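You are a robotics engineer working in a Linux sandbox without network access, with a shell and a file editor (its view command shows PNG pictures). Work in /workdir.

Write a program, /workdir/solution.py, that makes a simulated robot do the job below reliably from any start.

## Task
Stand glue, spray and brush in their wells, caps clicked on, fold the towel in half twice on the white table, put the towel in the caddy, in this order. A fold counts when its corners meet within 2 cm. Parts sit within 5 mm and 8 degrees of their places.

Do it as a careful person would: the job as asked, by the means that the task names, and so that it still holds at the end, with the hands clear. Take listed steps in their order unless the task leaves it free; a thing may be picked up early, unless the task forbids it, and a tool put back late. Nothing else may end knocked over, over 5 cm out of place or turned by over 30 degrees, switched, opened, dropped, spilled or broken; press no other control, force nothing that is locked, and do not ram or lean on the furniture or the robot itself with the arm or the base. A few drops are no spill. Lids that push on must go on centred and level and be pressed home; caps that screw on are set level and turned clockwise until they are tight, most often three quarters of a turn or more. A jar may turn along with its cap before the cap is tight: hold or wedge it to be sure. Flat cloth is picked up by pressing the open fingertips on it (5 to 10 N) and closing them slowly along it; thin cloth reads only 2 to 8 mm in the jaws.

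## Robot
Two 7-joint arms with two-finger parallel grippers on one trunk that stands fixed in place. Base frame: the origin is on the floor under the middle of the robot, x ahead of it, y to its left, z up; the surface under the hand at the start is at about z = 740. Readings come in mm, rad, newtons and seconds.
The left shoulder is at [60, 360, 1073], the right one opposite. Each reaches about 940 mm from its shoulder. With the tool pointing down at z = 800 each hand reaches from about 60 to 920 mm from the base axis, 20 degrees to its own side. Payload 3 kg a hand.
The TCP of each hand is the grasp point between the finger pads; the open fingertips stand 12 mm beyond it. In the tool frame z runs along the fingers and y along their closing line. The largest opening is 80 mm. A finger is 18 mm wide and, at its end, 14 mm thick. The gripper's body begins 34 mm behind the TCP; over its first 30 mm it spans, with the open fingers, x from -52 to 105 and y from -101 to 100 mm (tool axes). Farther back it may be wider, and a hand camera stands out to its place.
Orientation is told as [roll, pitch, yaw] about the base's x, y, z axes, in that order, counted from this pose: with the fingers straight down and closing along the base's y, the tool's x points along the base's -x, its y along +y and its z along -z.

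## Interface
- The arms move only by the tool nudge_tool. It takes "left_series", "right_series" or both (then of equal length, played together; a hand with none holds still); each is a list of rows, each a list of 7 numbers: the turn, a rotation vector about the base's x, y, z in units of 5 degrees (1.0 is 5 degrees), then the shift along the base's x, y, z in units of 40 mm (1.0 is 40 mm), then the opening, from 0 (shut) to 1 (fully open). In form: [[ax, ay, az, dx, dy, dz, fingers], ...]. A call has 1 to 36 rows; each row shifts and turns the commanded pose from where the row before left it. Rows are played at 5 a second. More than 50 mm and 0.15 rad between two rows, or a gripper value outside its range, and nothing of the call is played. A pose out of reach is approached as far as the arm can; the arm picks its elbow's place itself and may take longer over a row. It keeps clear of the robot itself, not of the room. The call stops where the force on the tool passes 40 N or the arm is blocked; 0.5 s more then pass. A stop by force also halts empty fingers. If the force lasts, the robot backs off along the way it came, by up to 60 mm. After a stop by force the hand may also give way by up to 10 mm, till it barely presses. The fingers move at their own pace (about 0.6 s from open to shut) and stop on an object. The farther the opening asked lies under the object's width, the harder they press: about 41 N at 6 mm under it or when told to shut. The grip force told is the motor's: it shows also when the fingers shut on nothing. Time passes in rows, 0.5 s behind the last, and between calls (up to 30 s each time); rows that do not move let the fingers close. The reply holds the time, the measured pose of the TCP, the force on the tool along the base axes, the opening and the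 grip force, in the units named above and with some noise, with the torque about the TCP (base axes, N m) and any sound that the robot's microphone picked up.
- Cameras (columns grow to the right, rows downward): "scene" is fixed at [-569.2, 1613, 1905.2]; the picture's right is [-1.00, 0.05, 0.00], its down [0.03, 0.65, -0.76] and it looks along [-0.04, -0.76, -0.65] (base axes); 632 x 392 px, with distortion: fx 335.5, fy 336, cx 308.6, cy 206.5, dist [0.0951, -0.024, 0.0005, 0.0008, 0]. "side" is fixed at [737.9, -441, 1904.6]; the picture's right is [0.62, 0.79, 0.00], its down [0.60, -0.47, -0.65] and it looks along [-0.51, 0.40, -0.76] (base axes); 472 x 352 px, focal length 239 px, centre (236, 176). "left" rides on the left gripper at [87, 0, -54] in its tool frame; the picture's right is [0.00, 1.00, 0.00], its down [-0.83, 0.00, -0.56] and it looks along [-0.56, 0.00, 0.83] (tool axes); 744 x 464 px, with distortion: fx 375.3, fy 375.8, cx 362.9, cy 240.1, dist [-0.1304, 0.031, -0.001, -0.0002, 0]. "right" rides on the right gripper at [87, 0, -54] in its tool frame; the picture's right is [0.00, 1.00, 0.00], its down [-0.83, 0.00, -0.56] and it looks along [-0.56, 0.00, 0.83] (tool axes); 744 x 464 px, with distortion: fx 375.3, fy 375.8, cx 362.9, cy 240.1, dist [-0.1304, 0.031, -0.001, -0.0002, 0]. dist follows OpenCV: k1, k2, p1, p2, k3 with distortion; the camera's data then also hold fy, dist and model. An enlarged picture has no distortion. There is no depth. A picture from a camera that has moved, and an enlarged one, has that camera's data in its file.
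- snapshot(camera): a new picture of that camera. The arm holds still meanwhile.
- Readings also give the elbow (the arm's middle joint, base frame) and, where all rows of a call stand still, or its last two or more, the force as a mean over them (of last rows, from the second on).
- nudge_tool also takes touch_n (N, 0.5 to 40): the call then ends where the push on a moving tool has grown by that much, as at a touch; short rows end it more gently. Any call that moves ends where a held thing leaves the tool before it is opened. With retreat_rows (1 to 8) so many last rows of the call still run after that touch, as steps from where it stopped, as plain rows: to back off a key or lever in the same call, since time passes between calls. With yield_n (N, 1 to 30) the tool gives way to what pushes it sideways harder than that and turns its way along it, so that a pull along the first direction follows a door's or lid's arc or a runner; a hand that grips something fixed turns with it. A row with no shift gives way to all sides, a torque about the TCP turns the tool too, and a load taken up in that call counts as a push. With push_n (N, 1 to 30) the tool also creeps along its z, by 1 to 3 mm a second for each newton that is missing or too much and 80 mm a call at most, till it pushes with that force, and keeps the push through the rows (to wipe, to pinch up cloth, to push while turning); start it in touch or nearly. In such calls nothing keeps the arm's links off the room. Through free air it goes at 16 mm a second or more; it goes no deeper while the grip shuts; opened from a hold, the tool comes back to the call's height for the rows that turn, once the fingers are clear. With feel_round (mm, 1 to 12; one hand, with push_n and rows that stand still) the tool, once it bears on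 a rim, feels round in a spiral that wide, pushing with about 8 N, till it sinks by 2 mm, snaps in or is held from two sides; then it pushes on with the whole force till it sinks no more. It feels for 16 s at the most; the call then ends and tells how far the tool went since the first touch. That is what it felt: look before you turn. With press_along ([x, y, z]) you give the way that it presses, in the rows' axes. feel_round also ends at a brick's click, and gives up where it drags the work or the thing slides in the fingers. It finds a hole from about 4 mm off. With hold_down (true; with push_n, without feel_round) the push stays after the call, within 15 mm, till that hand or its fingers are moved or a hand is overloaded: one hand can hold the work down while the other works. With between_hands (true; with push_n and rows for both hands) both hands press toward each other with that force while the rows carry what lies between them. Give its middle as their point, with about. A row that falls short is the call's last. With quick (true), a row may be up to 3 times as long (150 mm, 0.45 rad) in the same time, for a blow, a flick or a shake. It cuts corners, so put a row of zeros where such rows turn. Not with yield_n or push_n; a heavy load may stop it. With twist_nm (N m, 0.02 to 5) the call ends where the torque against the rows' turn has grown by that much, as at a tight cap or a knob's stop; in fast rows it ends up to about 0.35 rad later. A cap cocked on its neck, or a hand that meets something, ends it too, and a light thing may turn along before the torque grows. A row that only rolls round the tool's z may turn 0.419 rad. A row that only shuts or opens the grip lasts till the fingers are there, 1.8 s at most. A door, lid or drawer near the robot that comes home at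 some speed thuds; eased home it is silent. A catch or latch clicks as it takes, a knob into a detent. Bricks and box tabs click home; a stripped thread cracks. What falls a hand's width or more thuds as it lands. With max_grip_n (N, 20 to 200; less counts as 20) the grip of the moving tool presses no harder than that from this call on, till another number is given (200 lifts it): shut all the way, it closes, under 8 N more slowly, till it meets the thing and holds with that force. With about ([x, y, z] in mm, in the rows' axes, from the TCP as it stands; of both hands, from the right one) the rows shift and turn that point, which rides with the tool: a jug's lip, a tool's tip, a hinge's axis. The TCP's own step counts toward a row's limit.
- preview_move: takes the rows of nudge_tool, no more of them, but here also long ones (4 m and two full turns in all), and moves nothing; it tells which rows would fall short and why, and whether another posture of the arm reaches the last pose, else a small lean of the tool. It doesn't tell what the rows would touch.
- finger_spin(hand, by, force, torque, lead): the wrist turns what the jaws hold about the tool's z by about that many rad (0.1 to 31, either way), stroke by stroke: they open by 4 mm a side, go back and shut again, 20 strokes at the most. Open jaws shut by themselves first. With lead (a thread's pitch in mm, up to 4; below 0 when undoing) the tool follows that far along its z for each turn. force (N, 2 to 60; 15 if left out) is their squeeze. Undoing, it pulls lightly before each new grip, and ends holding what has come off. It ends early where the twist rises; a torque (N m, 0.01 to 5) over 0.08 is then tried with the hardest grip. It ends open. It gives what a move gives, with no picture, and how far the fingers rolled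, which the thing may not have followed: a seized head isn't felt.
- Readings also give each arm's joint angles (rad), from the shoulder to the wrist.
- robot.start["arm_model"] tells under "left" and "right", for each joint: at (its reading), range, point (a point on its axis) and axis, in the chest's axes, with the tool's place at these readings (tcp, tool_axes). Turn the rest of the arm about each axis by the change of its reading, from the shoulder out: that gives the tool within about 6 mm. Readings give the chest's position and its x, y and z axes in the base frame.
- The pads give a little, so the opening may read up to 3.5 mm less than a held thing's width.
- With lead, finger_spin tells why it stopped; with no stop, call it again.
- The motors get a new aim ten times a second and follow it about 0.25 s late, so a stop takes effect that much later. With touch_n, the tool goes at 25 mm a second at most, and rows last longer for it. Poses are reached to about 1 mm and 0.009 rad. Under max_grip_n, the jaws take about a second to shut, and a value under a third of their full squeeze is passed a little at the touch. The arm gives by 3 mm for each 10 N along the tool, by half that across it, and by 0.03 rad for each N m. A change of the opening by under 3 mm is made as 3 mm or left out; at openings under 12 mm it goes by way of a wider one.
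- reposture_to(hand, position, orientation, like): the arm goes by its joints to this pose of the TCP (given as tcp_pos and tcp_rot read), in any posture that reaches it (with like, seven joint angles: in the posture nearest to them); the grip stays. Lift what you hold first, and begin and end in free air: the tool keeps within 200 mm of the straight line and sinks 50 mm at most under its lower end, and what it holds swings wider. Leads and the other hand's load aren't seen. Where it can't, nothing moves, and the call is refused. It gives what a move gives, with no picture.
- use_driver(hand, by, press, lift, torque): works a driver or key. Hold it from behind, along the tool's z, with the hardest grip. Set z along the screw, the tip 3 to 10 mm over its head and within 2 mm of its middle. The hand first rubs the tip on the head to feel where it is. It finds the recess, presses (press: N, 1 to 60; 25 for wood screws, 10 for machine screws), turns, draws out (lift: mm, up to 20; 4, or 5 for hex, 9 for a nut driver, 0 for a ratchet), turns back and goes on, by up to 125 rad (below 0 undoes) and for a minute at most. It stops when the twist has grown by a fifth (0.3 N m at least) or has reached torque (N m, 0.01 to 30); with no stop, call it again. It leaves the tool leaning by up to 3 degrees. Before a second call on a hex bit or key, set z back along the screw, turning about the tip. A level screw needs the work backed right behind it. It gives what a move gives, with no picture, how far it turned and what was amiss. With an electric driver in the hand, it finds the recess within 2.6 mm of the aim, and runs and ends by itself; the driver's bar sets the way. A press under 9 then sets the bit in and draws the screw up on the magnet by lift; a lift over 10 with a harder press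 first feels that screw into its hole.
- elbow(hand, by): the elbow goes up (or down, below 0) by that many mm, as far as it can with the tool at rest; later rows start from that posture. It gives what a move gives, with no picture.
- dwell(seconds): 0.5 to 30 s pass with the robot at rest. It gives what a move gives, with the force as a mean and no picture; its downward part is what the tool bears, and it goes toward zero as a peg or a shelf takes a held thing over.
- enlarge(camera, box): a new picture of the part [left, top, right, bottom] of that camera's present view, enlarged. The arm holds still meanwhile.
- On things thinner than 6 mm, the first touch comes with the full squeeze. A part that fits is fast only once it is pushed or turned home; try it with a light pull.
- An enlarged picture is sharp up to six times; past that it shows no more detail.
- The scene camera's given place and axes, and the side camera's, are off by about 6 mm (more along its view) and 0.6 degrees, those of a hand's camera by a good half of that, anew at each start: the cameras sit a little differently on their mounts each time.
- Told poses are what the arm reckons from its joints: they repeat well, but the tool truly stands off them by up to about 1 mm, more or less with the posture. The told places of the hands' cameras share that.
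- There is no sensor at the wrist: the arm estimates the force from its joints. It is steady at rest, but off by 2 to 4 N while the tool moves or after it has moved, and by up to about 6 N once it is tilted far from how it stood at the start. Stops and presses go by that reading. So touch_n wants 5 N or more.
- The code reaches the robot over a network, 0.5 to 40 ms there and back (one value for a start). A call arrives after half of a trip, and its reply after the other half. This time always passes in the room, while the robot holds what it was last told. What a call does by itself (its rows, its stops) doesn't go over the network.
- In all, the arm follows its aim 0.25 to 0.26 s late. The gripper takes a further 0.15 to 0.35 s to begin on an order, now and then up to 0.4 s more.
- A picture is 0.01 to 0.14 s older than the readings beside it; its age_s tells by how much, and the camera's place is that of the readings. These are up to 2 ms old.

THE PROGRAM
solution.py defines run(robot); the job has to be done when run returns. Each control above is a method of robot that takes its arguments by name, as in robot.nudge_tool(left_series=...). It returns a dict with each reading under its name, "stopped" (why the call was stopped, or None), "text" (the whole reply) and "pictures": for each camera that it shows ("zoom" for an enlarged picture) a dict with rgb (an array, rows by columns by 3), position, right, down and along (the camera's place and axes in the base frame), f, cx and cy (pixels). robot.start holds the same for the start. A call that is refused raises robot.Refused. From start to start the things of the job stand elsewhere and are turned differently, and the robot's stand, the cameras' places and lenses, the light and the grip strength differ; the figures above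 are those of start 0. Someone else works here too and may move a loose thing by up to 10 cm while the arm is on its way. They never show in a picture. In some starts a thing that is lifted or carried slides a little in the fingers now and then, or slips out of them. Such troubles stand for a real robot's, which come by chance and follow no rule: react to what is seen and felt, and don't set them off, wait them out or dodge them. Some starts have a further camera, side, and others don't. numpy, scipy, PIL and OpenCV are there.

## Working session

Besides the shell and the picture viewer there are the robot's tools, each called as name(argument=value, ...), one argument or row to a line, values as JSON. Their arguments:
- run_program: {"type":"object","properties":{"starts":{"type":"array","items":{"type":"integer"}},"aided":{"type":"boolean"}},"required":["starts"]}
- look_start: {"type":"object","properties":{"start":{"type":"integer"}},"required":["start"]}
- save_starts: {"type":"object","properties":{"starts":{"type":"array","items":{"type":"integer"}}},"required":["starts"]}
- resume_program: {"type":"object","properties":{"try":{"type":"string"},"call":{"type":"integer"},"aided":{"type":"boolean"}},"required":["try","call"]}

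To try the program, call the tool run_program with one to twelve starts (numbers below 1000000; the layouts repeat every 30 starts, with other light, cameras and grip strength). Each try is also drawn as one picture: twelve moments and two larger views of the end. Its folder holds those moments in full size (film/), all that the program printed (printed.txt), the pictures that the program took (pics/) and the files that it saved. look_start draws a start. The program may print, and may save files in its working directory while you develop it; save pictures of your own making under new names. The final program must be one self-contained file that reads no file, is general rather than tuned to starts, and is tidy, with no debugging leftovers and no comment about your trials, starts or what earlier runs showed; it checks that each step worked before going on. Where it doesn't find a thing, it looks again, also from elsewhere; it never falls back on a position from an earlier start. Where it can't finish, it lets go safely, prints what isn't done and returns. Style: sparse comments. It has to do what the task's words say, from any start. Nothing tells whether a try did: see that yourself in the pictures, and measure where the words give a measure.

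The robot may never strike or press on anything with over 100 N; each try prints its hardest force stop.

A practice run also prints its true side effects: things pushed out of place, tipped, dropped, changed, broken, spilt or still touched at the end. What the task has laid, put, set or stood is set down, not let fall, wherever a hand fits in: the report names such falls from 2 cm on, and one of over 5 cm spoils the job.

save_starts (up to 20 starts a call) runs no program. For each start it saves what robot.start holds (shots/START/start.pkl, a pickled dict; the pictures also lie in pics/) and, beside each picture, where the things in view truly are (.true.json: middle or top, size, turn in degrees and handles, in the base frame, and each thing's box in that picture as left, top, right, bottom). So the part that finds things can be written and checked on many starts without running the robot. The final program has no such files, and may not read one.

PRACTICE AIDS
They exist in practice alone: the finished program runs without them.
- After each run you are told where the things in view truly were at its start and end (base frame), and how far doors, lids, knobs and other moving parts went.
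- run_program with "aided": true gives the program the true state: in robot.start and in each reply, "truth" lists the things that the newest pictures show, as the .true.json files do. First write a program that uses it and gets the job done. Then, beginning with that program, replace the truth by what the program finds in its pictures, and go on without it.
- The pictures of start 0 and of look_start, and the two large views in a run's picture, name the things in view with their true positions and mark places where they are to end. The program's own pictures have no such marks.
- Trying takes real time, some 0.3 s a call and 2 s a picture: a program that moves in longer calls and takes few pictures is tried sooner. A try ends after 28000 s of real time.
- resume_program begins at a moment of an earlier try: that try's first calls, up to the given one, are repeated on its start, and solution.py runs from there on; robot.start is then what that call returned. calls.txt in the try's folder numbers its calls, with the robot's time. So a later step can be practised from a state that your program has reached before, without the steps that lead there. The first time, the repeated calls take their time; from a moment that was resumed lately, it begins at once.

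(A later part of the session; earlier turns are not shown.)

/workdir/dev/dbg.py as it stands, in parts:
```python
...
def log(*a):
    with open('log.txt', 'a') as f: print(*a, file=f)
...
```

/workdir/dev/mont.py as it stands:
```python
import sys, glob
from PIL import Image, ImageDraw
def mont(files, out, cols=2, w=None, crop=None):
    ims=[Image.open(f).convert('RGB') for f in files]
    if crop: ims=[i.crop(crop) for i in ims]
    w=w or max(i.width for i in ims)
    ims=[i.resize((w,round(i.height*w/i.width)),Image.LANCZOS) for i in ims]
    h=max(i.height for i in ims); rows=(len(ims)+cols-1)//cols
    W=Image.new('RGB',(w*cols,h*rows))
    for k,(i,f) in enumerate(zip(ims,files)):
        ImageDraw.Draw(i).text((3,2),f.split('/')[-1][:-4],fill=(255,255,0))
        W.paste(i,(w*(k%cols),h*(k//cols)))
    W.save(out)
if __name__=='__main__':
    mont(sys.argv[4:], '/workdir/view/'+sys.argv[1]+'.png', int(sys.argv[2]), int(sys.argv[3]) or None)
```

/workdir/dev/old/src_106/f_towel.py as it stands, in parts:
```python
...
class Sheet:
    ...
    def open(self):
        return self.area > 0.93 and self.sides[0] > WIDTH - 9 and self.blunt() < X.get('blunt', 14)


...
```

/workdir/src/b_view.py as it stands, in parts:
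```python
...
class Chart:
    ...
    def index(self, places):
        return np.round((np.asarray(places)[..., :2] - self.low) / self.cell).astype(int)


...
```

```bash
cd /workdir; for d in runs/116_*; do echo "== $d"; grep -E "^(VAR|STRIP |TAKE|NOTE|LAID [^N]|CRASH|REL )" $d/log.txt | awk '/^STRIP/{p=1} p{print}' | cut -c1-150; done; python3 dev/mont.py out 4 380 $(for d in runs/116_*; do ls $d/top_*.jpg | tail -1; done) >/dev/null; cp view/out.png view/m1.png; python3 dev/mont.py out 4 480 runs/116_*/pic_*hang.jpg
```

```text
== runs/116_start40
STRIP top-bottom [[0, -8, 4], [1, 2, 1]]
NOTE straightened right [ 0.2  0.   0.   2.3  0.   0.8 -1.4]
VAR 1 {'tilt': 0, 'pre': 0}
TAKE right [[18, 2, 8], [19, 2, 7], [18, 2, 5], [19, 2, 1]] [79.9, 3.8] [0, 0]
REL hang spread 41 / 41 [[5, 10, 49], [-3, -10, 54], [-6, -10, 60], [3, 30, 60]] [79.9, 3.8]
REL turned spread 45 / 45 [[10, -2, 49], [-10, 2, 54], [-12, 6, 60], [32, -4, 60]] [79.9, 3.5]
NOTE can True
REL over spread 45 / 45 [[-6, -2, 4], [0, 2, 14], [10, 40, 6], [0, -2, 1]] [79.9, 3.5]
REL laid spread 47 / 47 [[-4, -2, 5], [0, 2, 14], [16, 40, 5], [0, -2, 1]] [79.9, 3.5]
REL PACKET spread 48 / 48 [[-4, -2, 5], [0, 2, 14], [18, 42, 5], [0, -2, 1]] [79.9, 29.7]
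== runs/116_start50
STRIP top-bottom [[1, 0, 6], [3, 2, 2]]
VAR 5 {'tilt': 0, 'pre': 0}
TAKE right [[17, 4, 3], [18, 3, 1], [16, 3, 7], [16, 3, 1]] [80.2, 4.2] [1, -1]
REL hang spread 31 / 31 [[6, 2, 55], [2, -3, 60], [-14, 23, 64], [-2, -2, 59]] [80.2, 4.2]
REL turned spread 32 / 33 [[2, -6, 53], [-2, -2, 60], [18, 22, 62], [-2, 2, 57]] [80.2, 4.2]
NOTE can True
REL over spread 34 / 35 [[-4, -8, 4], [4, 2, 5], [6, 26, 1], [-4, -2, 4]] [80.2, 4.2]
REL laid spread 34 / 35 [[-4, -7, 4], [4, 2, 5], [11, 24, 1], [-4, -2, 4]] [80.2, 4.2]
REL PACKET spread 35 / 35 [[-4, -8, 4], [4, 2, 5], [11, 24, 1], [-4, -2, 4]] [80.2, 30.0]
== runs/116_start51
STRIP top-bottom [[33, -5, 16], [3, 8, 10]]
NOTE straightened left [ 0.6  0.4  0.   1.8 -0.   0.9 -0.9]
VAR 7 {'tilt': 26, 'pre': 'both'}
TAKE right [[18, 0, 10], [20, 0, 1], [24, 4, 17], [25, 0, 1]] [43.9, 2.2] [1, -1]
TAKE left [[5, 16, 8], [7, 18, 1], [7, 19, 17], [8, 20, 1]] [8.5, 2.2] [11, -1]
TAKE up [[9, 10, 8], [12, 11, 1], [5, 20, 17], [11, 16, 1]] [2.5, 2.2] [-1, -1]
REL hang2 spread 154 / 167 [[-50, -4, 94], [104, 4, 31], [32, -12, 37], [-32, 40, 104]] [2.5, 2.2]
REL hang spread 91 / 93 [[-1, -30, 54], [56, 21, 56], [-2, -21, 49], [1, 61, 71]] [80.0, 2.2]
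REL turned spread 106 / 109 [[8, 18, 50], [-60, -24, 48], [-8, 22, 48], [46, -18, 71]] [80.0, 2.1]
NOTE can True
REL over spread 110 / 111 [[-1, -6, 1], [6, 100, 13], [-4, 6, 24], [1, -10, 1]] [80.0, 2.1]
REL laid spread 113 / 113 [[0, -4, 1], [26, 100, 11], [-4, 4, 24], [0, -10, 1]] [80.0, 2.1]
REL PACKET spread 111 / 112 [[0, -2, 2], [24, 100, 11], [-4, 2, 25], [0, -8, 1]] [80.0, 30.1]
== runs/116_start52
STRIP top-bottom [[2, -7, 3], [0, -3, 2]]
VAR 3 {'tilt': 26, 'pre': 'both'}
TAKE right [[19, 3, 3], [19, 3, 1], [17, 1, 4], [18, 1, 1]] [43.9, 3.9] [0, -2]
TAKE left [[7, 18, 3], [7, 18, 1], [0, 26, 4], [-1, 26, 1]] [2.9, 3.9] [10, -2]
TAKE up [[3, 23, 3], [4, 22, 1], [-3, 24, 4], [-3, 24, 1]] [3.1, 3.9] [-1, -1]
REL hang2 spread 41 / 42 [[-2, 2, 102], [8, -2, 102], [-4, -38, 109], [2, 4, 105]] [3.1, 3.9]
REL hang spread 27 / 28 [[8, 0, 45], [4, 0, 50], [-16, -15, 50], [-4, 9, 52]] [79.8, 3.9]
REL turned spread 25 / 26 [[0, -7, 44], [0, -4, 49], [-12, 16, 49], [10, 4, 51]] [79.8, 3.9]
NOTE can True
REL over spread 34 / 35 [[-3, -8, 6], [-1, -4, 6], [3, 25, 16], [1, 4, 1]] [79.8, 3.6]
REL laid spread 33 / 34 [[-4, -8, 6], [-2, -4, 6], [6, 24, 15], [2, 4, 1]] [79.8, 3.6]
REL PACKET spread 34 / 36 [[-4, -8, 6], [-1, -4, 6], [6, 25, 15], [1, 4, 1]] [79.8, 29.6]
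NOTE straightened left [ 0.2 -0.4 -0.   2.7 -0.   0.9 -1.4]
== runs/116_start57
STRIP top-bottom [[-1, -4, 3], [4, 2, 3]]
VAR 0 {'tilt': 26, 'pre': 0}
TAKE right [[16, 3, 4], [17, 2, 1], [19, 4, 4], [19, 4, 1]] [79.9, 3.7] [1, 0]
REL hang spread 35 / 35 [[9, 0, 46], [1, 0, 50], [-10, -14, 56], [-1, 20, 52]] [79.9, 4.1]
REL turned spread 40 / 40 [[1, -8, 45], [-1, 0, 49], [-15, 14, 55], [22, 0, 51]] [79.9, 3.7]
NOTE can True
REL over spread 37 / 37 [[-1, -12, 5], [0, -6, 5], [6, 24, 11], [0, 6, 1]] [79.9, 3.7]
REL laid spread 37 / 37 [[-2, -13, 5], [-2, -6, 5], [8, 22, 10], [2, 6, 1]] [79.9, 3.7]
REL PACKET spread 37 / 37 [[-3, -12, 5], [-1, -6, 5], [8, 22, 10], [1, 6, 1]] [79.9, 29.9]
NOTE straightened right [ 0.1  0.1  0.1  2.2  0.2  0.7 -1.4]
== runs/116_start58
STRIP top-bottom [[0, -2, 11], [2, -3, 4]]
VAR 2 {'tilt': 26, 'pre': 10}
TAKE right [[18, 3, 5], [16, 2, 1], [18, 2, 13], [17, 3, 1]] [44.1, 4.2] [3, -1]
TAKE left [[6, 18, 6], [6, 17, 1], [2, 23, 11], [2, 22, 1]] [9.5, 4.2] [12, -1]
TAKE off [[12, 9, 6], [12, 7, 1], [7, 14, 13], [6, 13, 1]] [30.0, 4.2] [2, 0]
REL hang spread 44 / 44 [[8, 10, 47], [-4, -10, 51], [-12, -22, 55], [4, 18, 51]] [80.2, 4.2]
REL turned spread 43 / 43 [[8, -8, 47], [-8, 4, 50], [-21, 16, 53], [17, -4, 51]] [80.2, 3.8]
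NOTE can True
REL over spread 33 / 33 [[-2, -12, 2], [-2, -4, 5], [2, 22, 6], [2, 4, 1]] [80.2, 3.8]
REL laid spread 32 / 33 [[-3, -11, 1], [-2, -4, 5], [2, 21, 7], [2, 4, 1]] [80.2, 3.8]
REL PACKET spread 33 / 33 [[-4, -11, 1], [-2, -4, 5], [2, 21, 7], [2, 4, 1]] [80.2, 29.6]
NOTE straightened left [ 0.2 -0.4 -0.   2.7 -0.   0.9 -1.4]
== runs/116_start59
STRIP top-bottom [[1, 1, 4], [2, 1, 2]]
NOTE straightened right [ 0.2  0.  -0.2  2.4  0.   0.8 -1.6]
VAR 6 {'tilt': 26, 'pre': 10}
TAKE right [[15, 3, 3], [15, 3, 1], [16, 4, 5], [16, 4, 1]] [43.9, 4.3] [0, -1]
TAKE left [[9, 11, 3], [10, 10, 1], [4, 24, 5], [4, 23, 1]] [11.9, 4.3] [-1, -1]
TAKE off [[10, 9, 3], [12, 9, 1], [5, 22, 5], [5, 21, 1]] [30.2, 4.3] [-1, -1]
REL hang spread 23 / 24 [[11, -1, 45], [1, -8, 49], [-10, 9, 51], [-1, 1, 49]] [79.6, 4.3]
REL turned spread 23 / 24 [[-1, -12, 44], [-11, 2, 50], [8, 9, 52], [1, -2, 49]] [79.6, 4.3]
NOTE can True
REL over spread 20 / 20 [[-2, -14, 4], [2, 3, 10], [0, 6, 1], [0, -3, 4]] [79.6, 4.0]
REL laid spread 20 / 20 [[-5, -13, 4], [2, 3, 10], [2, 6, 1], [-2, -3, 4]] [79.6, 4.0]
REL PACKET spread 21 / 21 [[-6, -13, 4], [2, 3, 9], [2, 6, 1], [-2, -3, 5]] [79.6, 30.2]
== runs/116_start65
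STRIP top-bottom [[10, -14, 1], [5, -4, 0]]
VAR 4 {'tilt': 26, 'pre': 0}
TAKE right [[15, 3, 2], [15, 3, 2], [15, 4, 3], [16, 3, 2]] [79.5, 5.9] [0, -1]
REL hang spread 21 / 23 [[-5, -6, 48], [-5, -4, 46], [9, 10, 45], [5, 4, 65]] [79.5, 5.9]
REL turned spread 21 / 22 [[-8, 4, 49], [-6, 4, 47], [10, -10, 46], [6, -4, 65]] [79.5, 3.6]
NOTE can True
REL over spread 20 / 20 [[0, 12, 12], [0, -2, 19], [-3, -8, 11], [13, 2, 9]] [79.5, 3.6]
REL laid spread 19 / 19 [[0, 12, 11], [0, 0, 18], [-4, -8, 11], [12, 0, 9]] [79.5, 3.6]
REL PACKET spread 20 / 20 [[0, 12, 12], [0, -1, 18], [-4, -8, 11], [12, 1, 9]] [79.5, 29.7]
```

View /workdir/view/m1.png

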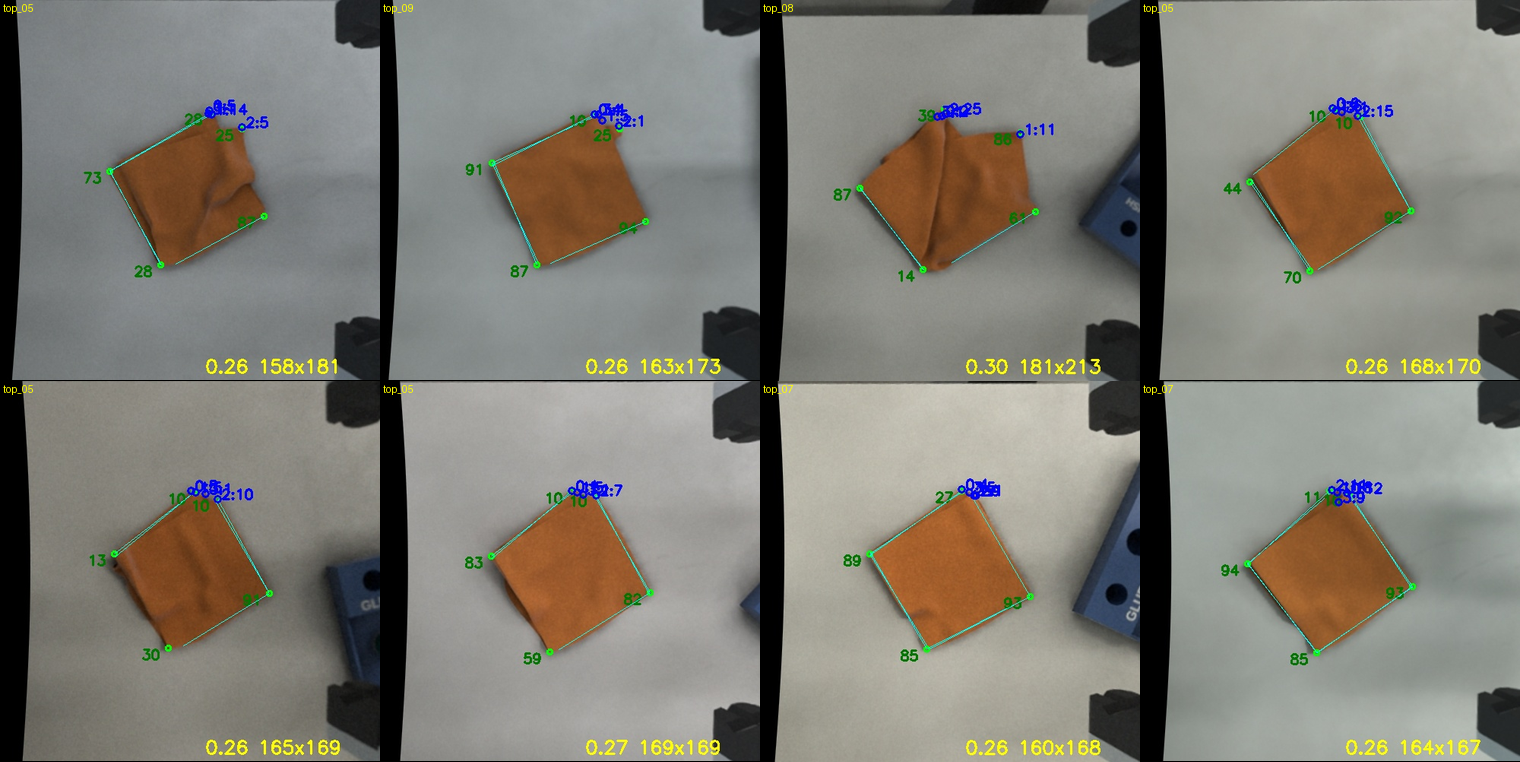

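View /workdir/view/out.png

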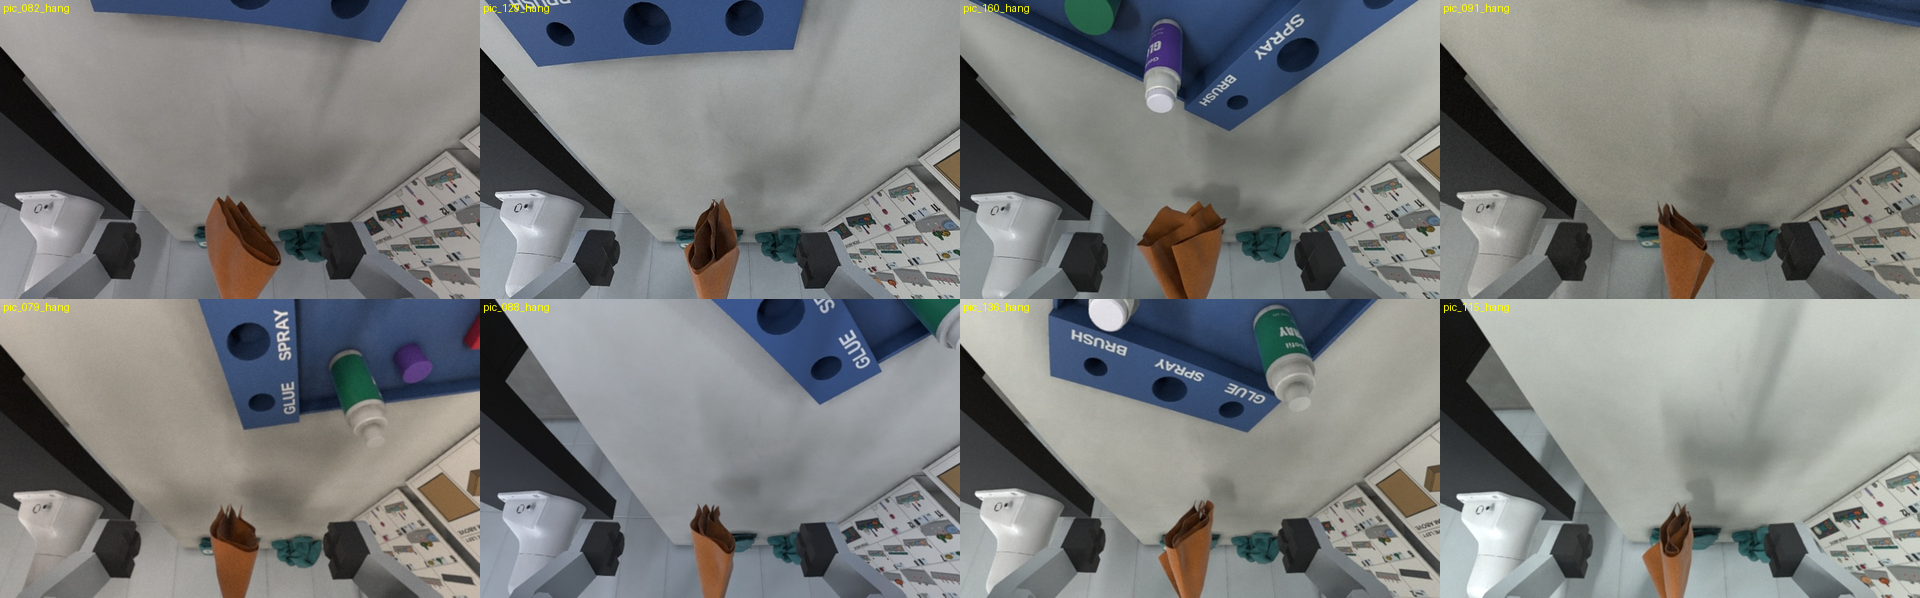

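```bash
cd /workdir; cat dev/old/g_fold_v1.py | cut -c1-200; echo ------; cat dev/old_g_fold.py | cut -c1-200; for n in 26 27 28 29 30 31 32; do echo "--- e$n"; cat dev/e$n.py | cut -c1-180; done | head -130
```

```text
    # ------------------------------------------------------------ folding

    def on_edge(self, corners, inset, tilts, layers):
        """Both hands across the edge between two corners, that far behind it as seen along the fold."""
        P = X['fold'][layers]
        across = unit(corners["left"] - corners["right"])
        out = np.cross(across, UP)
        return {h: (at(corners[h] - P['along'] * SIDE[h] * across - inset * out, PRESS + P['dz'] - 0.1 * tilt),
                    nip_axes(out, SIDE[h], tilt, P['dip'])) for h, tilt in zip(HANDS, tilts)}

    def fold_tilts(self, far, near, layers):
        """The outward leans with which both hands have room at both ends of a fold."""
        for tilts in X['fold'][layers]['tilts']:
            ends = self.on_edge(far, 12, tilts, layers), self.on_edge(near, 0, tilts, layers)
            if all(self.fits(h, *poses[h]) for poses in ends for h in HANDS) and gap(ends[0]) > 15:
                yield tilts

    def arc(self, first, last):
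        steps = [(0.04, 778), (0.15, 812), (0.32, 845), (0.5, 855), (0.7, 842), (0.82, 815)]
        return [{h: (at(first[h][0] + f * (last[h][0] - first[h][0]), z),) for h in HANDS} for f, z in steps]

    def fold(self, sheet, way, layers):
        """Lays the far end on the near end; returns whether that was done."""
        rig, P = self.rig, X['fold'][layers]
        far, near = sheet.ends(way)
        for tilts in self.fold_tilts(far, near, layers):
            first, last = self.on_edge(far, P['inset'], tilts, layers), self.on_edge(near, 0, tilts, layers)
            if rig.can(self.approach(first) + self.arc(first, last) + [last]):
                break
        else:
            log('NOTE no fold plan', far, near)
            return False
        mark('fold', [p for p, _ in first.values()]); c0 = tc(rig); log('TILTS', tilts)
        if not self.nip(first, P['jaw']):
            self.let_go(HANDS)
            return False
        foldlog(rig, 'nipped', c0, layers)
        rig.play(self.arc(first, last), speed=P['speed'])
        foldlog(rig, 'hover', c0, layers)
        out = np.cross(unit(near["left"] - near["right"]), UP)
        seen = {h: find_corner(rig.look(h), near[h], out, SIDE[h], TABLE + 1.5 * layers) for h in HANDS}
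        log('SEEN', {h: None if seen[h] is None else (seen[h].round(1), (seen[h] - near[h]).round()) for h in HANDS})
        moved = [seen[h] - near[h] for h in HANDS if seen[h] is not None] or [np.zeros(3)]
        near = {h: near[h] + moved[0] if seen[h] is None else seen[h] for h in HANDS}
        middle, across = (near["left"] + near["right"]) / 2, unit(near["left"] - near["right"])
        out, span = np.cross(across, UP), norm(at(first["left"][0] - first["right"][0], 0))

        def over(short, z, spread=0, jaw=None):
            return {h: (at(middle + P['shear'] * across + short * out + SIDE[h] * (span / 2 + spread) * across, z - 0.1 * tilt),
                        nip_axes(out, SIDE[h], tilt, 0), jaw) for h, tilt in zip(HANDS, tilts)}

        rig.play([over(P['short'] + 12, P['z'] + 20), over(P['short'], P['z'])], speed=P['slow'])
        foldlog(rig, 'end', c0, layers)
        rig.play([over(P['short'], P['z'], 0, P['open'])])
        foldlog(rig, 'open', c0, layers)
        rig.play([over(P['short'] - P['fwd'], P['z'] + P['up'], P['spread'])], speed=60)
        foldlog(rig, 'swept', c0, layers)
        rig.play([over(P['short'] - P['fwd'], P['pat'], P['spread']) | {"speed": 30}, over(P['short'] - P['fwd'], 830, P['spread'])], speed=100)
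        foldlog(rig, 'up', c0, layers)
        self.part()
        self.place = middle + 78 * out
        return True

    def strip_places(self, now):
        """Places and headings at which the strip can be folded again, the handiest first."""
        options = itertools.product(range(535, 580, 10), range(-380, 0, 15), range(-15, 46, 15))
        for x, y, angle in sorted(options, key=lambda q: abs(q[0] - 545) + abs(q[1] - min(now[1] - 20, -120)) / 2 + abs(q[2])):
            way, across = toward(angle), toward(angle + 90)
            circle = vec(x, y, 0) + 190 * np.array([toward(a) for a in range(0, 360, 10)])
            if (self.bench.caddy.level(circle[2:19]).max() == TABLE and circle[:, 1].min() > self.bench.right
                    and x - 175 > self.bench.near):
                ends = [[{h: vec(x, y, 0) + s * (WIDTH / 2 + 8) * way + (SIDE[h] * 79 + d) * across for h in HANDS} for s in (1, -1)]
                        for d in (-10, 10)]
                if all(any(self.fold_tilts(*pair, 2)) for pair in ends):
                    yield vec(x, y, 0), angle

    def turn_strip(self, sheet):
        """Turns the once folded towel on the table by two fingertips, so that it points away from the robot."""
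        rig, middle = self.rig, sheet.box.mean(0)
        goal, angle = next(self.strip_places(middle), (None, None))
        log('TURN', middle.round(), goal, angle)
        if goal is None:
            raise Failed("there is no room for the second fold")
        yaw = heading(sheet.lengthwise())
        c0 = tc(rig)
        self.press({"right": (at(middle, PRESS + 2), tool(yaw + 90))}, FULL)
        z = rig.aim["right"][0][2]
        rig.play([{"right": (at(goal, z),)}, {"right": (None, tool(angle + 90))}], speed=70, spin=0.08)
        rig.shift("right", 50 * UP, speed=80)
        gaplog(rig, 'turned')
        self.place = goal
------

    # ------------------------------------------------------------ folding

    def midline(self, sheet, way, inset):
        """Middle, heading and length of the line across `way` that halves the towel."""
        far, near = sheet.ends(way)
        left, right = ((far[h] + near[h]) / 2 for h in HANDS)
        return (left + right) / 2, heading(left - right) % 360, norm(left - right) - 2 * inset

    def lane(self):
        return max(self.side - WIDTH / 2 - 20, min(self.side - WIDTH / 2, self.bench.right + 125 + WIDTH / 2))

    def lay(self, span, tilts, start, way, y, path):
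        """Lays the hanging halves down along x; each point of the path is a distance, a height and a roll."""
        def poses(ahead, z, roll):
            level = abreast(vec(start + way * ahead, y, z), 90, span, tilts)
            return {h: (p, turn((0, way, 0), roll) @ axes) for h, (p, axes) in level.items()}

        self.rig.play([poses(way * (500 - start), 932, path[0][2]), poses(0, 930, path[0][2])], speed=150, spin=0.1)
        self.rig.wait(1)
        rel(self.rig, 'hang')
        self.rig.play([poses(*point) for point in path], speed=120)
        rel(self.rig, 'laid')
        self.place = vec(start + way * (path[-1][0] - 80), y, 0)
        self.let_go(HANDS, X['open'], (X['away'] * way, 0, 0))

    def first_fold(self, sheet):
        middle, across, span = self.midline(sheet, sheet.axis(vec(1, 0, 0)), 16)
        poses = abreast(at(middle, PRESS), across, span, (0, 0))
        mark('fold1', [p for p, _ in poses.values()]); c = tc(self.rig); log('MID', I(middle), round(across), round(span), None if c is None else (I(c.mean(0) - middle), [I(q) for q in c]), [self.fits
        if not self.nip(poses, X['jaw1']):
            return self.let_go(HANDS)
        self.rig.play([abreast(at(middle, 930), across, span, (0, 0))], speed=110)
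        self.lay(span, (0, 0), self.start + 30, 1, self.lane(), X['path1'])
        pairlog(self.rig, c, across)
        return True

    def second_fold(self, sheet):
        middle, across, span = self.midline(sheet, sheet.lengthwise(), 12)
        poses = abreast(at(middle, PRESS + 3), across, span, (-17, -17))
        mark('fold2', [p for p, _ in poses.values()]); c = tc(self.rig); log('MID', I(middle), round(across), round(span), None if c is None else (I(c.mean(0) - middle), [I(q) for q in c]), [self.fits
        if not self.nip(poses, FULL):
            return self.let_go(HANDS)
        self.rig.play([abreast(at(middle, 935), across, span, (-17, -17))], speed=100)
        self.rig.play([abreast(vec(500, self.side - 90, 930), a, span, (-17, -17)) for a in np.linspace(across, 90, 7)[1:]], speed=100, spin=0.1)
        self.lay(span, (-8, -20), *X['lay2'], self.side - 90, X['path2'])
        rel(self.rig, 'PACKET')
        return True
--- e26
def run(robot):
    g = Rig(robot); np.set_printoptions(precision=4, suppress=True, linewidth=200)
    def rel(h, note):
        pic = g.call('snapshot', camera=h)['pictures'][h]; p, R = g.pos(h), g.axes(h)
        v = View(pic); m = v.mounting(p, R)
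        log('REL', note, h, ((vec(*pic['position']) - p) @ R).round(2), vec(*pic['along']) @ R, vec(*pic['right']) @ R, p, None if m is None else m[:3].round(1))
    h = 'right'
    for k in range(3):
        g.wait(1); rel(h, 'rest')
    for p, R in ((vec(450, -250, 1100), tool(0, 25)), (vec(500, -200, 1000), tool(90, 25)), (vec(420, -300, 900), tool(45, 0))):
        g.move(h, p, R); rel(h, 'moved')
        for k in range(2):
            g.wait(0.5); rel(h, 'rest')
--- e27
VAR = [dict(z=760, jaw=30), dict(z=770, jaw=44), dict(z=782, jaw=44), dict(z=760, jaw=30, fwd=40, dz=0), dict(z=772, jaw=30, fwd=40, dz=-13), dict(z=768, jaw=30, roll=22, fwd=25, d
def tc(g):
    g.call('snapshot', camera='scene'); return np.array(LAST['towel']['own_corners'])
def release(f):
    g = f.rig; v = X['v']
    if v.get('roll'): g.play([{h: (None, turn((0, 1, 0), v['roll']) @ g.aim[h][1]) for h in HANDS}])
    P = {h: g.pos(h) for h in HANDS}; c0 = tc(g); K = {h: np.linalg.norm(c0 - P[h], axis=1).argmin() for h in HANDS}; W = {h: g.width(h) for h in HANDS}
    g.play([{h: (None, None, v['jaw']) for h in HANDS}]); c1 = tc(g)
    legs = [{h: (g.aim[h][0] + (v['fwd'], 0, v['dz']),) for h in HANDS}] if 'fwd' in v else []
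    g.play(legs + [{h: (at(g.aim[h][0] + (v.get('fwd', 0), 0, 0), 810),) for h in HANDS}], speed=80); c2 = tc(g)
    for h in HANDS:
        if norm(c0[K[h]] - P[h]) < 35: log('REL', VAR.index(v), h, W[h], [((c[K[h]] - at(P[h], 740)) * (1, SIDE[h], 1)).round().tolist() for c in (c0, c1, c2)])
def run(robot):
    g = Rig(robot); b = true_bench(g); rng = np.random.default_rng(int(abs(g.pos('left')[0]) * 10))
    g.travel('left', vec(430, 280, 1000), tool(-90), FULL, height=930)
    b.measure_table(); f = Folder(b); k = rng.integers(6)
    for n in range(11):
        X['v'] = VAR[(k + n) % 6]; X['z'] = X['v']['z']
        try:
            sheet = f.look(); poses = f.best_pair(sheet)
            f.by_pair(poses) if poses else f.by_tip(sheet)
        except Failed as e: log('FAILED', e)
    f.look()
--- e28
def run(robot):
    g, b = resumed(robot); c = tc(g); h = 'right'
    def rep(n): c = tc(g); log('C', n, (c - (0, 0, 740)).astype(int).tolist()); return c
    far = c[np.argsort(-c[:, 0])[:2]]; p = far[np.argmin(far[:, 1])]; rep('start')
    for off, z in (((-12, 12), 757), ((-22, 22), 753), ((-5, 5), 753)):
        q = at(p[:2] + off, 790); g.travel(h, q, tool(90), 0, height=800)
        g.move(h, at(q, z + 6), speed=40); g.move(h, at(q, z), speed=20); rep('down %s %s' % (off, g.force(h)))
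        g.move(h, q, speed=40); rep('up')
    g.wait(10); rep('later')
    h = 'left'; p = far[np.argmax(far[:, 1])]
    g.travel('right', vec(500, -450, 950), tool(90))
    q = at(p[:2] + (-50, -15), 790); g.travel(h, q, tool(-90), 0, height=860)
    g.move(h, at(q, 757), speed=40); g.move(h, at(q + (70, 10, 0), 756), speed=40); rep('swept'); g.shift(h, 40 * UP); rep('up')
--- e29
def run(robot):
    g, b = resumed(robot); f = Folder(b); f.place = tc(g).mean(0); X['pics'] = ('hover', 'end', 'up')
    f.fold(f.look(), vec(1, 0, 0), 1); f.turn_strip(f.look(400))
    s = f.look(400); X['pics'] = ('nipped', 'hover', 'end', 'up'); f.fold(s, s.lengthwise(), 2); f.look(330)
--- e30
PS = [(10, 42, 4, 8), (12, 40, 0, 8), (12, 40, 1.5, 14), (21, 32, 0, 8), (24, 44, 0, 8), (5, 56, 1.5, 8), (16, 40, 1, 8), (31, 54, 0, 8)]
def run(robot):
    g, b, f, rng = begin(robot)
    X['fold'][1]['shear'] = 5
    try:
        for k in range(3):
            if f.fold(f.spread(), vec(1, 0, 0), 1): break
    except Failed as e: return log('FAILED', e)
    k0 = rng.integers(8)
    for n, spot in enumerate([('right', 22), ('left', 22), ('right', 85), ('left', 85), ('near', 95), ('near', 220), ('near', 157)]):
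        inset, jaw, dip, force = PS[(k0 + n) % 8]
        s = f.look(400); far, near = s.ends(vec(1, 0, 0)); c = tc(g); gaps = [c[a] - c[b_] for a, b_ in zip(X['top'], X['bot'])]
        if spot[0] == 'near':
            d = unit(near['left'] - near['right']); p = near['right'] + spot[1] * d; out = np.cross(UP, d); h = 'right'; gp = gaps[1] + (gaps[0] - gaps[1]) * spot[1] / 315
        else:
            h = spot[0]; d = unit(far[h] - near[h]); p = near[h] + spot[1] * d; out = np.cross(UP, d) * SIDE[h]; gp = gaps[h == 'right'] * (1 - spot[1] / 157)
        pose = next(((at(p - inset * out, 752), nip_axes(out, side, 0, dip)) for side in sorted((1, -1), key=lambda sd: abs(wrap(heading(out) - 90 * sd + 30 * SIDE[h]))) if f.fits(
        if pose is None: continue
        if h == 'left': f.stand_by('right')
        try:
            f.nip({h: pose}, jaw, force); w = g.width(h); q = g.aim[h][0]
            g.move(h, at(q - 22 * out, 790), speed=80); v = g.look(h)
            pts = np.array([at(p - a * out + e * d, 741) for a in (-4, 0, 4) for e in (-20, -10, 0, 10, 20)])[None]
            im = v.rgb.copy()
            cv2.putText(im, 'P%d %s top%+.0f w%.1f' % ((k0 + n) % 8, spot, gp @ out, w), (150, 120), 0, 0.9, (0, 0, 255), 2)
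            cv2.imwrite('nip_%d_%d.png' % ((k0 + n) % 8, n), im[90:440, 140:600, ::-1])
            log('TWO', (k0 + n) % 8, spot, 'top out %.0f' % (gp @ out), 'w', w, g.width(h), X['before'][h])
            g.move(h, at(q - 5 * out, 762), speed=60); g.move(h, None, None, 30); g.move(h, at(q + 15 * out, 760), speed=60); g.move(h, at(q + 15 * out, 830))
        except Failed as e: log('FAILED', e)
--- e31
def cl(g, note):
    c = tc(g); log('C', note, [I(q) for q in c], 'L', I(g.pos('left')), 'R', I(g.pos('right')), [g.width(h) for h in HANDS]); return c
def pics(g, note):
    for h in HANDS:
        v = g.look(h); cv2.imwrite('pic_%03d_%s_%s.png' % (_N[0], note, h), v.rgb[..., ::-1])
def run(robot):
    g, b = resumed(robot); f = Folder(b); f.place = tc(g).mean(0)
    s = f.look(); far, near = s.ends(vec(1, 0, 0))
    mids = {h: (far[h] + near[h]) / 2 for h in HANDS}
    across = unit(mids['left'] - mids['right']); mid = (mids['left'] + mids['right']) / 2; span = norm(mids['left'] - mids['right']) - 2 * 16
    cl(g, 'flat'); log('MID', mid, span)
    P = lambda x, z, dy=0, a=90: abreast(vec(x, mid[1] + dy, z), a, span, (0, 0))
    f.nip(P(mid[0], PRESS, 0, heading(across)), 44)
    cl(g, 'nipped'); pics(g, 'nipped')
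    g.play([P(mid[0], 830)], speed=100); cl(g, 'half')
    g.play([P(mid[0], 930)], speed=100); g.wait(1); cl(g, 'hang'); pics(g, 'hang')
    for cam in ('scene',):
        v = View(g.call('snapshot', camera=cam)['pictures'][cam]); u = v.project(at(mid, 850))
        z = g.call('enlarge', camera=cam, box=[int(u[0] - 50), int(u[1] - 40), int(u[0] + 50), int(u[1] + 40)])['pictures']['zoom']['rgb']; cv2.imwrite('pic_zoom.png', z[..., ::-1]
    x = 400
    g.play([P(x, 930)], speed=100); g.wait(1)
    g.play([P(x + 40, 895), P(x + 100, 860), P(x + 180, 800), P(x + 210, 770), P(x + 230, 760)], speed=150)
    cl(g, 'laid')
    g.play([{h: (None, None, 30) for h in HANDS}]); cl(g, 'open')
    g.play([P(x + 240, 830)], speed=80); cl(g, 'up')
    f.place = vec(x + 150, mid[1], 0); f.look(400)
--- e32
def run(robot):
    g, b = resumed(robot); f = Folder(b); f.place = tc(g).mean(0) + (80, 0, 0)
    s = f.look(400); mid = s.box.mean(0); yaw = heading(s.lengthwise())
    cl(g, 'strip'); log('MID', mid, yaw)
    h = 'right'
    f.nip({h: (at(mid, PRESS + 1), tool(wrap(yaw + 90, 180)))}, 48)
    cl(g, 'nipped'); pics(g, 'nipped', [h])
    g.move(h, at(mid, 830), speed=100); cl(g, 'half'); pics(g, 'half', [h])
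    g.move(h, at(mid, 940), speed=100); g.wait(1); cl(g, 'hang'); pics(g, 'hang', [h]); zoomat(g, at(mid, 860), 'hang')
    x = 420; y = mid[1]
    g.move(h, vec(x, y, 935), tool(90), speed=100, spin=0.1); g.wait(1); zoomat(g, vec(x, y, 860), 'hang')
    g.play([{h: (vec(x + a, y, z),)} for a, z in ((40, 895), (100, 860), (180, 800), (210, 770), (230, 762))], speed=150)
    cl(g, 'laid')
    g.grip(h, 30); g.move(h, vec(x + 240, y, 830), speed=80); cl(g, 'up')
    f.place = vec(x + 150, y, 0); f.look(400)
```

```bash
cd /workdir; cat > dev/t18.py <<'E'
import re, glob, ast, numpy as np, sys
for d in sorted(glob.glob('runs/11[356]_*')):
    L=open(d+'/log.txt').read().split('\n'); own=None; curl=None
    for i,l in enumerate(L):
        if l.startswith('   own'): own=np.array(ast.literal_eval(l[7:l.index(']]')+2]))
        if l.startswith('CURL'): curl=re.sub(r'np.float64|[()]','',l[5:])
        if l.startswith('ACT fold1'):
            seg=L[i:i+45]
            st=next((s for s in seg if s.startswith('STRIP top')),None); hg=next((s for s in seg if s.startswith('REL hang')),None)
            if not st: continue
            o=np.argsort(own[:,0]); near=sorted(o[:2],key=lambda k:-own[k,1]); far=sorted(o[2:],key=lambda k:-own[k,1])
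            h=np.array(ast.literal_eval(hg[hg.index('[['):hg.index(']]')+2]))
            print(d[5:], 'idx',near,'z near',own[near,2]-740,'far',own[far,2]-740,'| hang near x',h[near,0],'z',h[near,2],'far x',h[far,0],'|',st[17:],'|',curl)
E
python3 dev/t18.py | sed 's/np.int64//g; s/[()]//g'
```

```text
113_start42 idx [0, 1] z near [1 4] far [ 1 10] | hang near x [  0 -18] z [34 37] far x [0 8] | [[-1, -1, 2], [4, -1, 5]] | [-1.7, 1.8] shear -1 False
113_start44 idx [3, 2] z near [1 1] far [ 9 12] | hang near x [-10  -2] z [35 36] far x [ 2 12] | [[1, -6, 2], [2, -4, 6]] | [-5.8, 0.5] shear -2 False
113_start45 idx [3, 0] z near [1 2] far [ 1 11] | hang near x [  0 -30] z [37 39] far x [8 0] | [[1, -14, -1], [3, -4, 9]] | [-21.2, 3.4] shear -4 False
113_start46 idx [3, 2] z near [17  1] far [6 1] | hang near x [-22   0] z [47 38] far x [6 0] | [[16, -20, 13], [3, -5, 0]] | [0.3, 0.1] shear -3 True
113_start49 idx [0, 1] z near [1 1] far [19  1] | hang near x [-6  0] z [36 40] far x [18  0] | [[0, 3, 1], [3, 0, 1]] | [-0.7, -3.5] shear 0 True
113_start49 idx [2, 3] z near [ 1 22] far [1 7] | hang near x [ 0 -7] z [35 46] far x [ 0 26] | [[1, 3, 1], [16, 23, 23]] | [-3.6, 9.0] shear 2 False
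113_start49 idx [1, 0] z near [6 1] far [20  1] | hang near x [-8  2] z [35 57] far x [20 -2] | [[3, -15, 15], [10, -31, -9]] | [6.6, 2.2] shear 1 True
113_start49 idx [0, 1] z near [6 1] far [20  6] | hang near x [-12 -10] z [35 41] far x [18 10] | [[3, 4, 9], [3, 6, 1]] | [6.3, -13.6] shear 3 False
113_start50 idx [2, 1] z near [1 3] far [ 1 11] | hang near x [-3 -6] z [33 41] far x [ 3 20] | [[1, 3, 1], [6, 7, 5]] | [-0.7, -6.8] shear 6 True
113_start51 idx [3, 2] z near [1 2] far [1 1] | hang near x [ 0 -2] z [34 34] far x [0 6] | [[-1, -1, 1], [2, 4, 2]] | [-10.6, -2.1] shear 10 False
113_start51 idx [1, 2] z near [1 1] far [6 2] | hang near x [-20  -2] z [35 38] far x [10  2] | [[-1, -5, 3], [4, -4, 0]] | [-8.0, 0.5] shear 0 False
113_start52 idx [2, 3] z near [1 1] far [13  9] | hang near x [-12  -8] z [33 38] far x [ 8 14] | [[-1, -3, 1], [2, -2, 2]] | [-0.9, -14.4] shear -1 True
113_start52 idx [0, 3] z near [13 14] far [1 1] | hang near x [-4 -8] z [38 44] far x [16  4] | [[3, 1, 6], [8, 5, 10]] | [-1.3, -4.5] shear 3 True
113_start53 idx [2, 1] z near [1 1] far [1 9] | hang near x [-12   2] z [34 40] far x [-2 12] | [[2, 2, 2], [6, 6, 3]] | [-1.3, -6.5] shear 7 False
115_start54 idx [0, 3] z near [2 1] far [1 1] | hang near x [-17   0] z [34 37] far x [2 0] | [[-2, 4, 1], [3, 2, 2]] | [5.5, -21.2] shear -1 False
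115_start54 idx [3, 0] z near [10 17] far [ 1 17] | hang near x [ -8 -16] z [41 44] far x [ 8 26] | [[6, -10, 11], [7, -1, 18]] | [-0.4, 5.0] shear -11 False
115_start54 idx [2, 3] z near [1 3] far [18  2] | hang near x [-22  -2] z [34 41] far x [6 2] | [[-1, 5, 1], [3, 11, 0]] | [-3.3, -18.2] shear 9 False
115_start54 idx [0, 1] z near [ 5 14] far [10  8] | hang near x [ -6 -10] z [34 42] far x [ 6 16] | [[1, 4, 6], [7, 3, 12]] | [-6.9, 5.1] shear 3 False
115_start54 idx [0, 1] z near [ 1 17] far [14  5] | hang near x [ -4 -20] z [36 44] far x [6 4] | [[1, 0, 3], [11, 8, 17]] | [4.7, 5.6] shear 0 False
115_start54 idx [1, 2] z near [13  2] far [10 15] | hang near x [-8 -6] z [36 37] far x [ 6 14] | [[3, -11, 10], [2, -5, 6]] | [8.9, 3.2] shear -2 False
115_start55 idx [3, 2] z near [11  1] far [ 5 10] | hang near x [-12  -2] z [34 36] far x [ 2 20] | [[-1, -3, 11], [1, 2, 2]] | [4.2, -1.1] shear 5 False
115_start56 idx [0, 1] z near [ 2 11] far [9 6] | hang near x [-20  -6] z [34 41] far x [ 6 20] | [[1, 1, 11], [12, 8, 12]] | [-2.6, 3.0] shear -2 False
115_start56 idx [1, 2] z near [ 9 10] far [12 13] | hang near x [-14 -23] z [37 40] far x [15 14] | [[4, -7, 9], [5, 3, 13]] | [5.3, 2.9] shear -1 False
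115_start57 idx [2, 1] z near [2 1] far [12 11] | hang near x [-18  -6] z [33 34] far x [8 6] | [[0, -4, 4], [2, 1, 2]] | [1.6, 5.1] shear -4 False
115_start58 idx [3, 2] z near [12  2] far [1 7] | hang near x [-5 -5] z [39 37] far x [ 5 29] | [[4, -2, 13], [0, 1, 4]] | [1.6, -1.6] shear 3 False
115_start58 idx [2, 3] z near [1 1] far [1 8] | hang near x [-10   8] z [33 40] far x [-8 14] | [[-2, 4, 2], [2, 4, 2]] | [-0.5, 0.1] shear 7 False
115_start58 idx [2, 3] z near [3 1] far [1 6] | hang near x [ 0 -2] z [40 41] far x [0 1] | [[4, 5, 0], [5, 7, 2]] | [-2.0, -4.1] shear 0 False
115_start59 idx [2, 1] z near [4 4] far [15 10] | hang near x [-18  -7] z [33 37] far x [7 8] | [[-1, -3, 6], [3, 0, 5]] | [5.5, -5.5] shear -1 False
115_start60 idx [3, 0] z near [1 1] far [11 14] | hang near x [-8  0] z [33 38] far x [ 0 19] | [[2, -4, 2], [2, 0, 2]] | [-3.0, -1.7] shear 0 False
115_start61 idx [0, 1] z near [1 1] far [13  8] | hang near x [-12  -4] z [33 34] far x [4 8] | [[1, -1, 2], [1, 1, 2]] | [-4.1, 0.4] shear 2 False
115_start61 idx [0, 3] z near [1 7] far [ 1 10] | hang near x [-4  2] z [35 42] far x [-2 14] | [[0, 3, 2], [3, 3, 6]] | [-1.4, -0.5] shear 1 False
115_start62 idx [0, 1] z near [4 9] far [1 5] | hang near x [ -6 -10] z [34 39] far x [8 6] | [[0, 2, 1], [5, 7, 13]] | [0.0, 6.7] shear 6 False
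115_start63 idx [0, 1] z near [1 1] far [1 1] | hang near x [-24   0] z [33 45] far x [0 4] | [[1, 2, 11], [5, 1, 2]] | [-3.3, -4.0] shear 2 False
115_start64 idx [1, 0] z near [8 1] far [ 9 13] | hang near x [-9 -6] z [39 37] far x [9 6] | [[4, -15, 9], [2, -3, 2]] | [-8.0, -0.9] shear -3 False
115_start64 idx [0, 3] z near [ 1 12] far [21 11] | hang near x [  2 -22] z [34 45] far x [20 -2] | [[1, -2, 5], [12, 13, 13]] | [-3.0, -2.0] shear 3 False
115_start65 idx [2, 1] z near [5 1] far [16 10] | hang near x [-26  -5] z [38 37] far x [8 5] | [[3, -8, 11], [2, -3, 2]] | [-6.0, -1.5] shear -7 False
115_start65 idx [1, 2] z near [18  3] far [1 1] | hang near x [-10  -5] z [44 36] far x [18  5] | [[8, -8, 14], [1, -4, 1]] | [1.8, 3.5] shear -9 False
115_start65 idx [1, 2] z near [16  4] far [1 1] | hang near x [-15  -3] z [50 39] far x [12  3] | [[10, -12, 14], [2, -5, 2]] | [-1.0, 1.2] shear -10 False
116_start40 idx [3, 2] z near [1 3] far [6 1] | hang near x [  0 -12] z [35 35] far x [14  0] | [[0, -8, 4], [1, 2, 1]] | [3.5, 0.3] shear -4 False
116_start50 idx [2, 1] z near [3 1] far [13 10] | hang near x [-11  -1] z [35 39] far x [5 1] | [[1, 0, 6], [3, 2, 2]] | [-5.3, -13.3] shear -1 False
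116_start51 idx [3, 0] z near [14  5] far [17 14] | hang near x [-18 -10] z [65 36] far x [10 12] | [[33, -5, 16], [3, 8, 10]] | [-4.9, 2.2] shear 2 False
116_start52 idx [3, 2] z near [1 1] far [ 6 10] | hang near x [ -6 -16] z [35 37] far x [ 6 11] | [[2, -7, 3], [0, -3, 2]] | [-5.1, -2.2] shear -9 True
116_start57 idx [3, 2] z near [1 2] far [ 4 10] | hang near x [-14  -1] z [37 37] far x [ 1 15] | [[-1, -4, 3], [4, 2, 3]] | [-4.0, -0.8] shear 2 False
116_start58 idx [3, 2] z near [11  3] far [1 7] | hang near x [ -5 -11] z [37 39] far x [ 5 13] | [[0, -2, 11], [2, -3, 4]] | [-0.4, -3.9] shear 6 False
116_start59 idx [2, 1] z near [1 1] far [ 5 11] | hang near x [-5 -2] z [36 41] far x [2 4] | [[1, 1, 4], [2, 1, 2]] | [-0.3, 1.2] shear -1 False
116_start65 idx [3, 0] z near [1 1] far [1 1] | hang near x [ 1 -1] z [42 38] far x [ 1 -1] | [[10, -14, 1], [5, -4, 0]] | [-9.1, -1.9] shear -2 False
```

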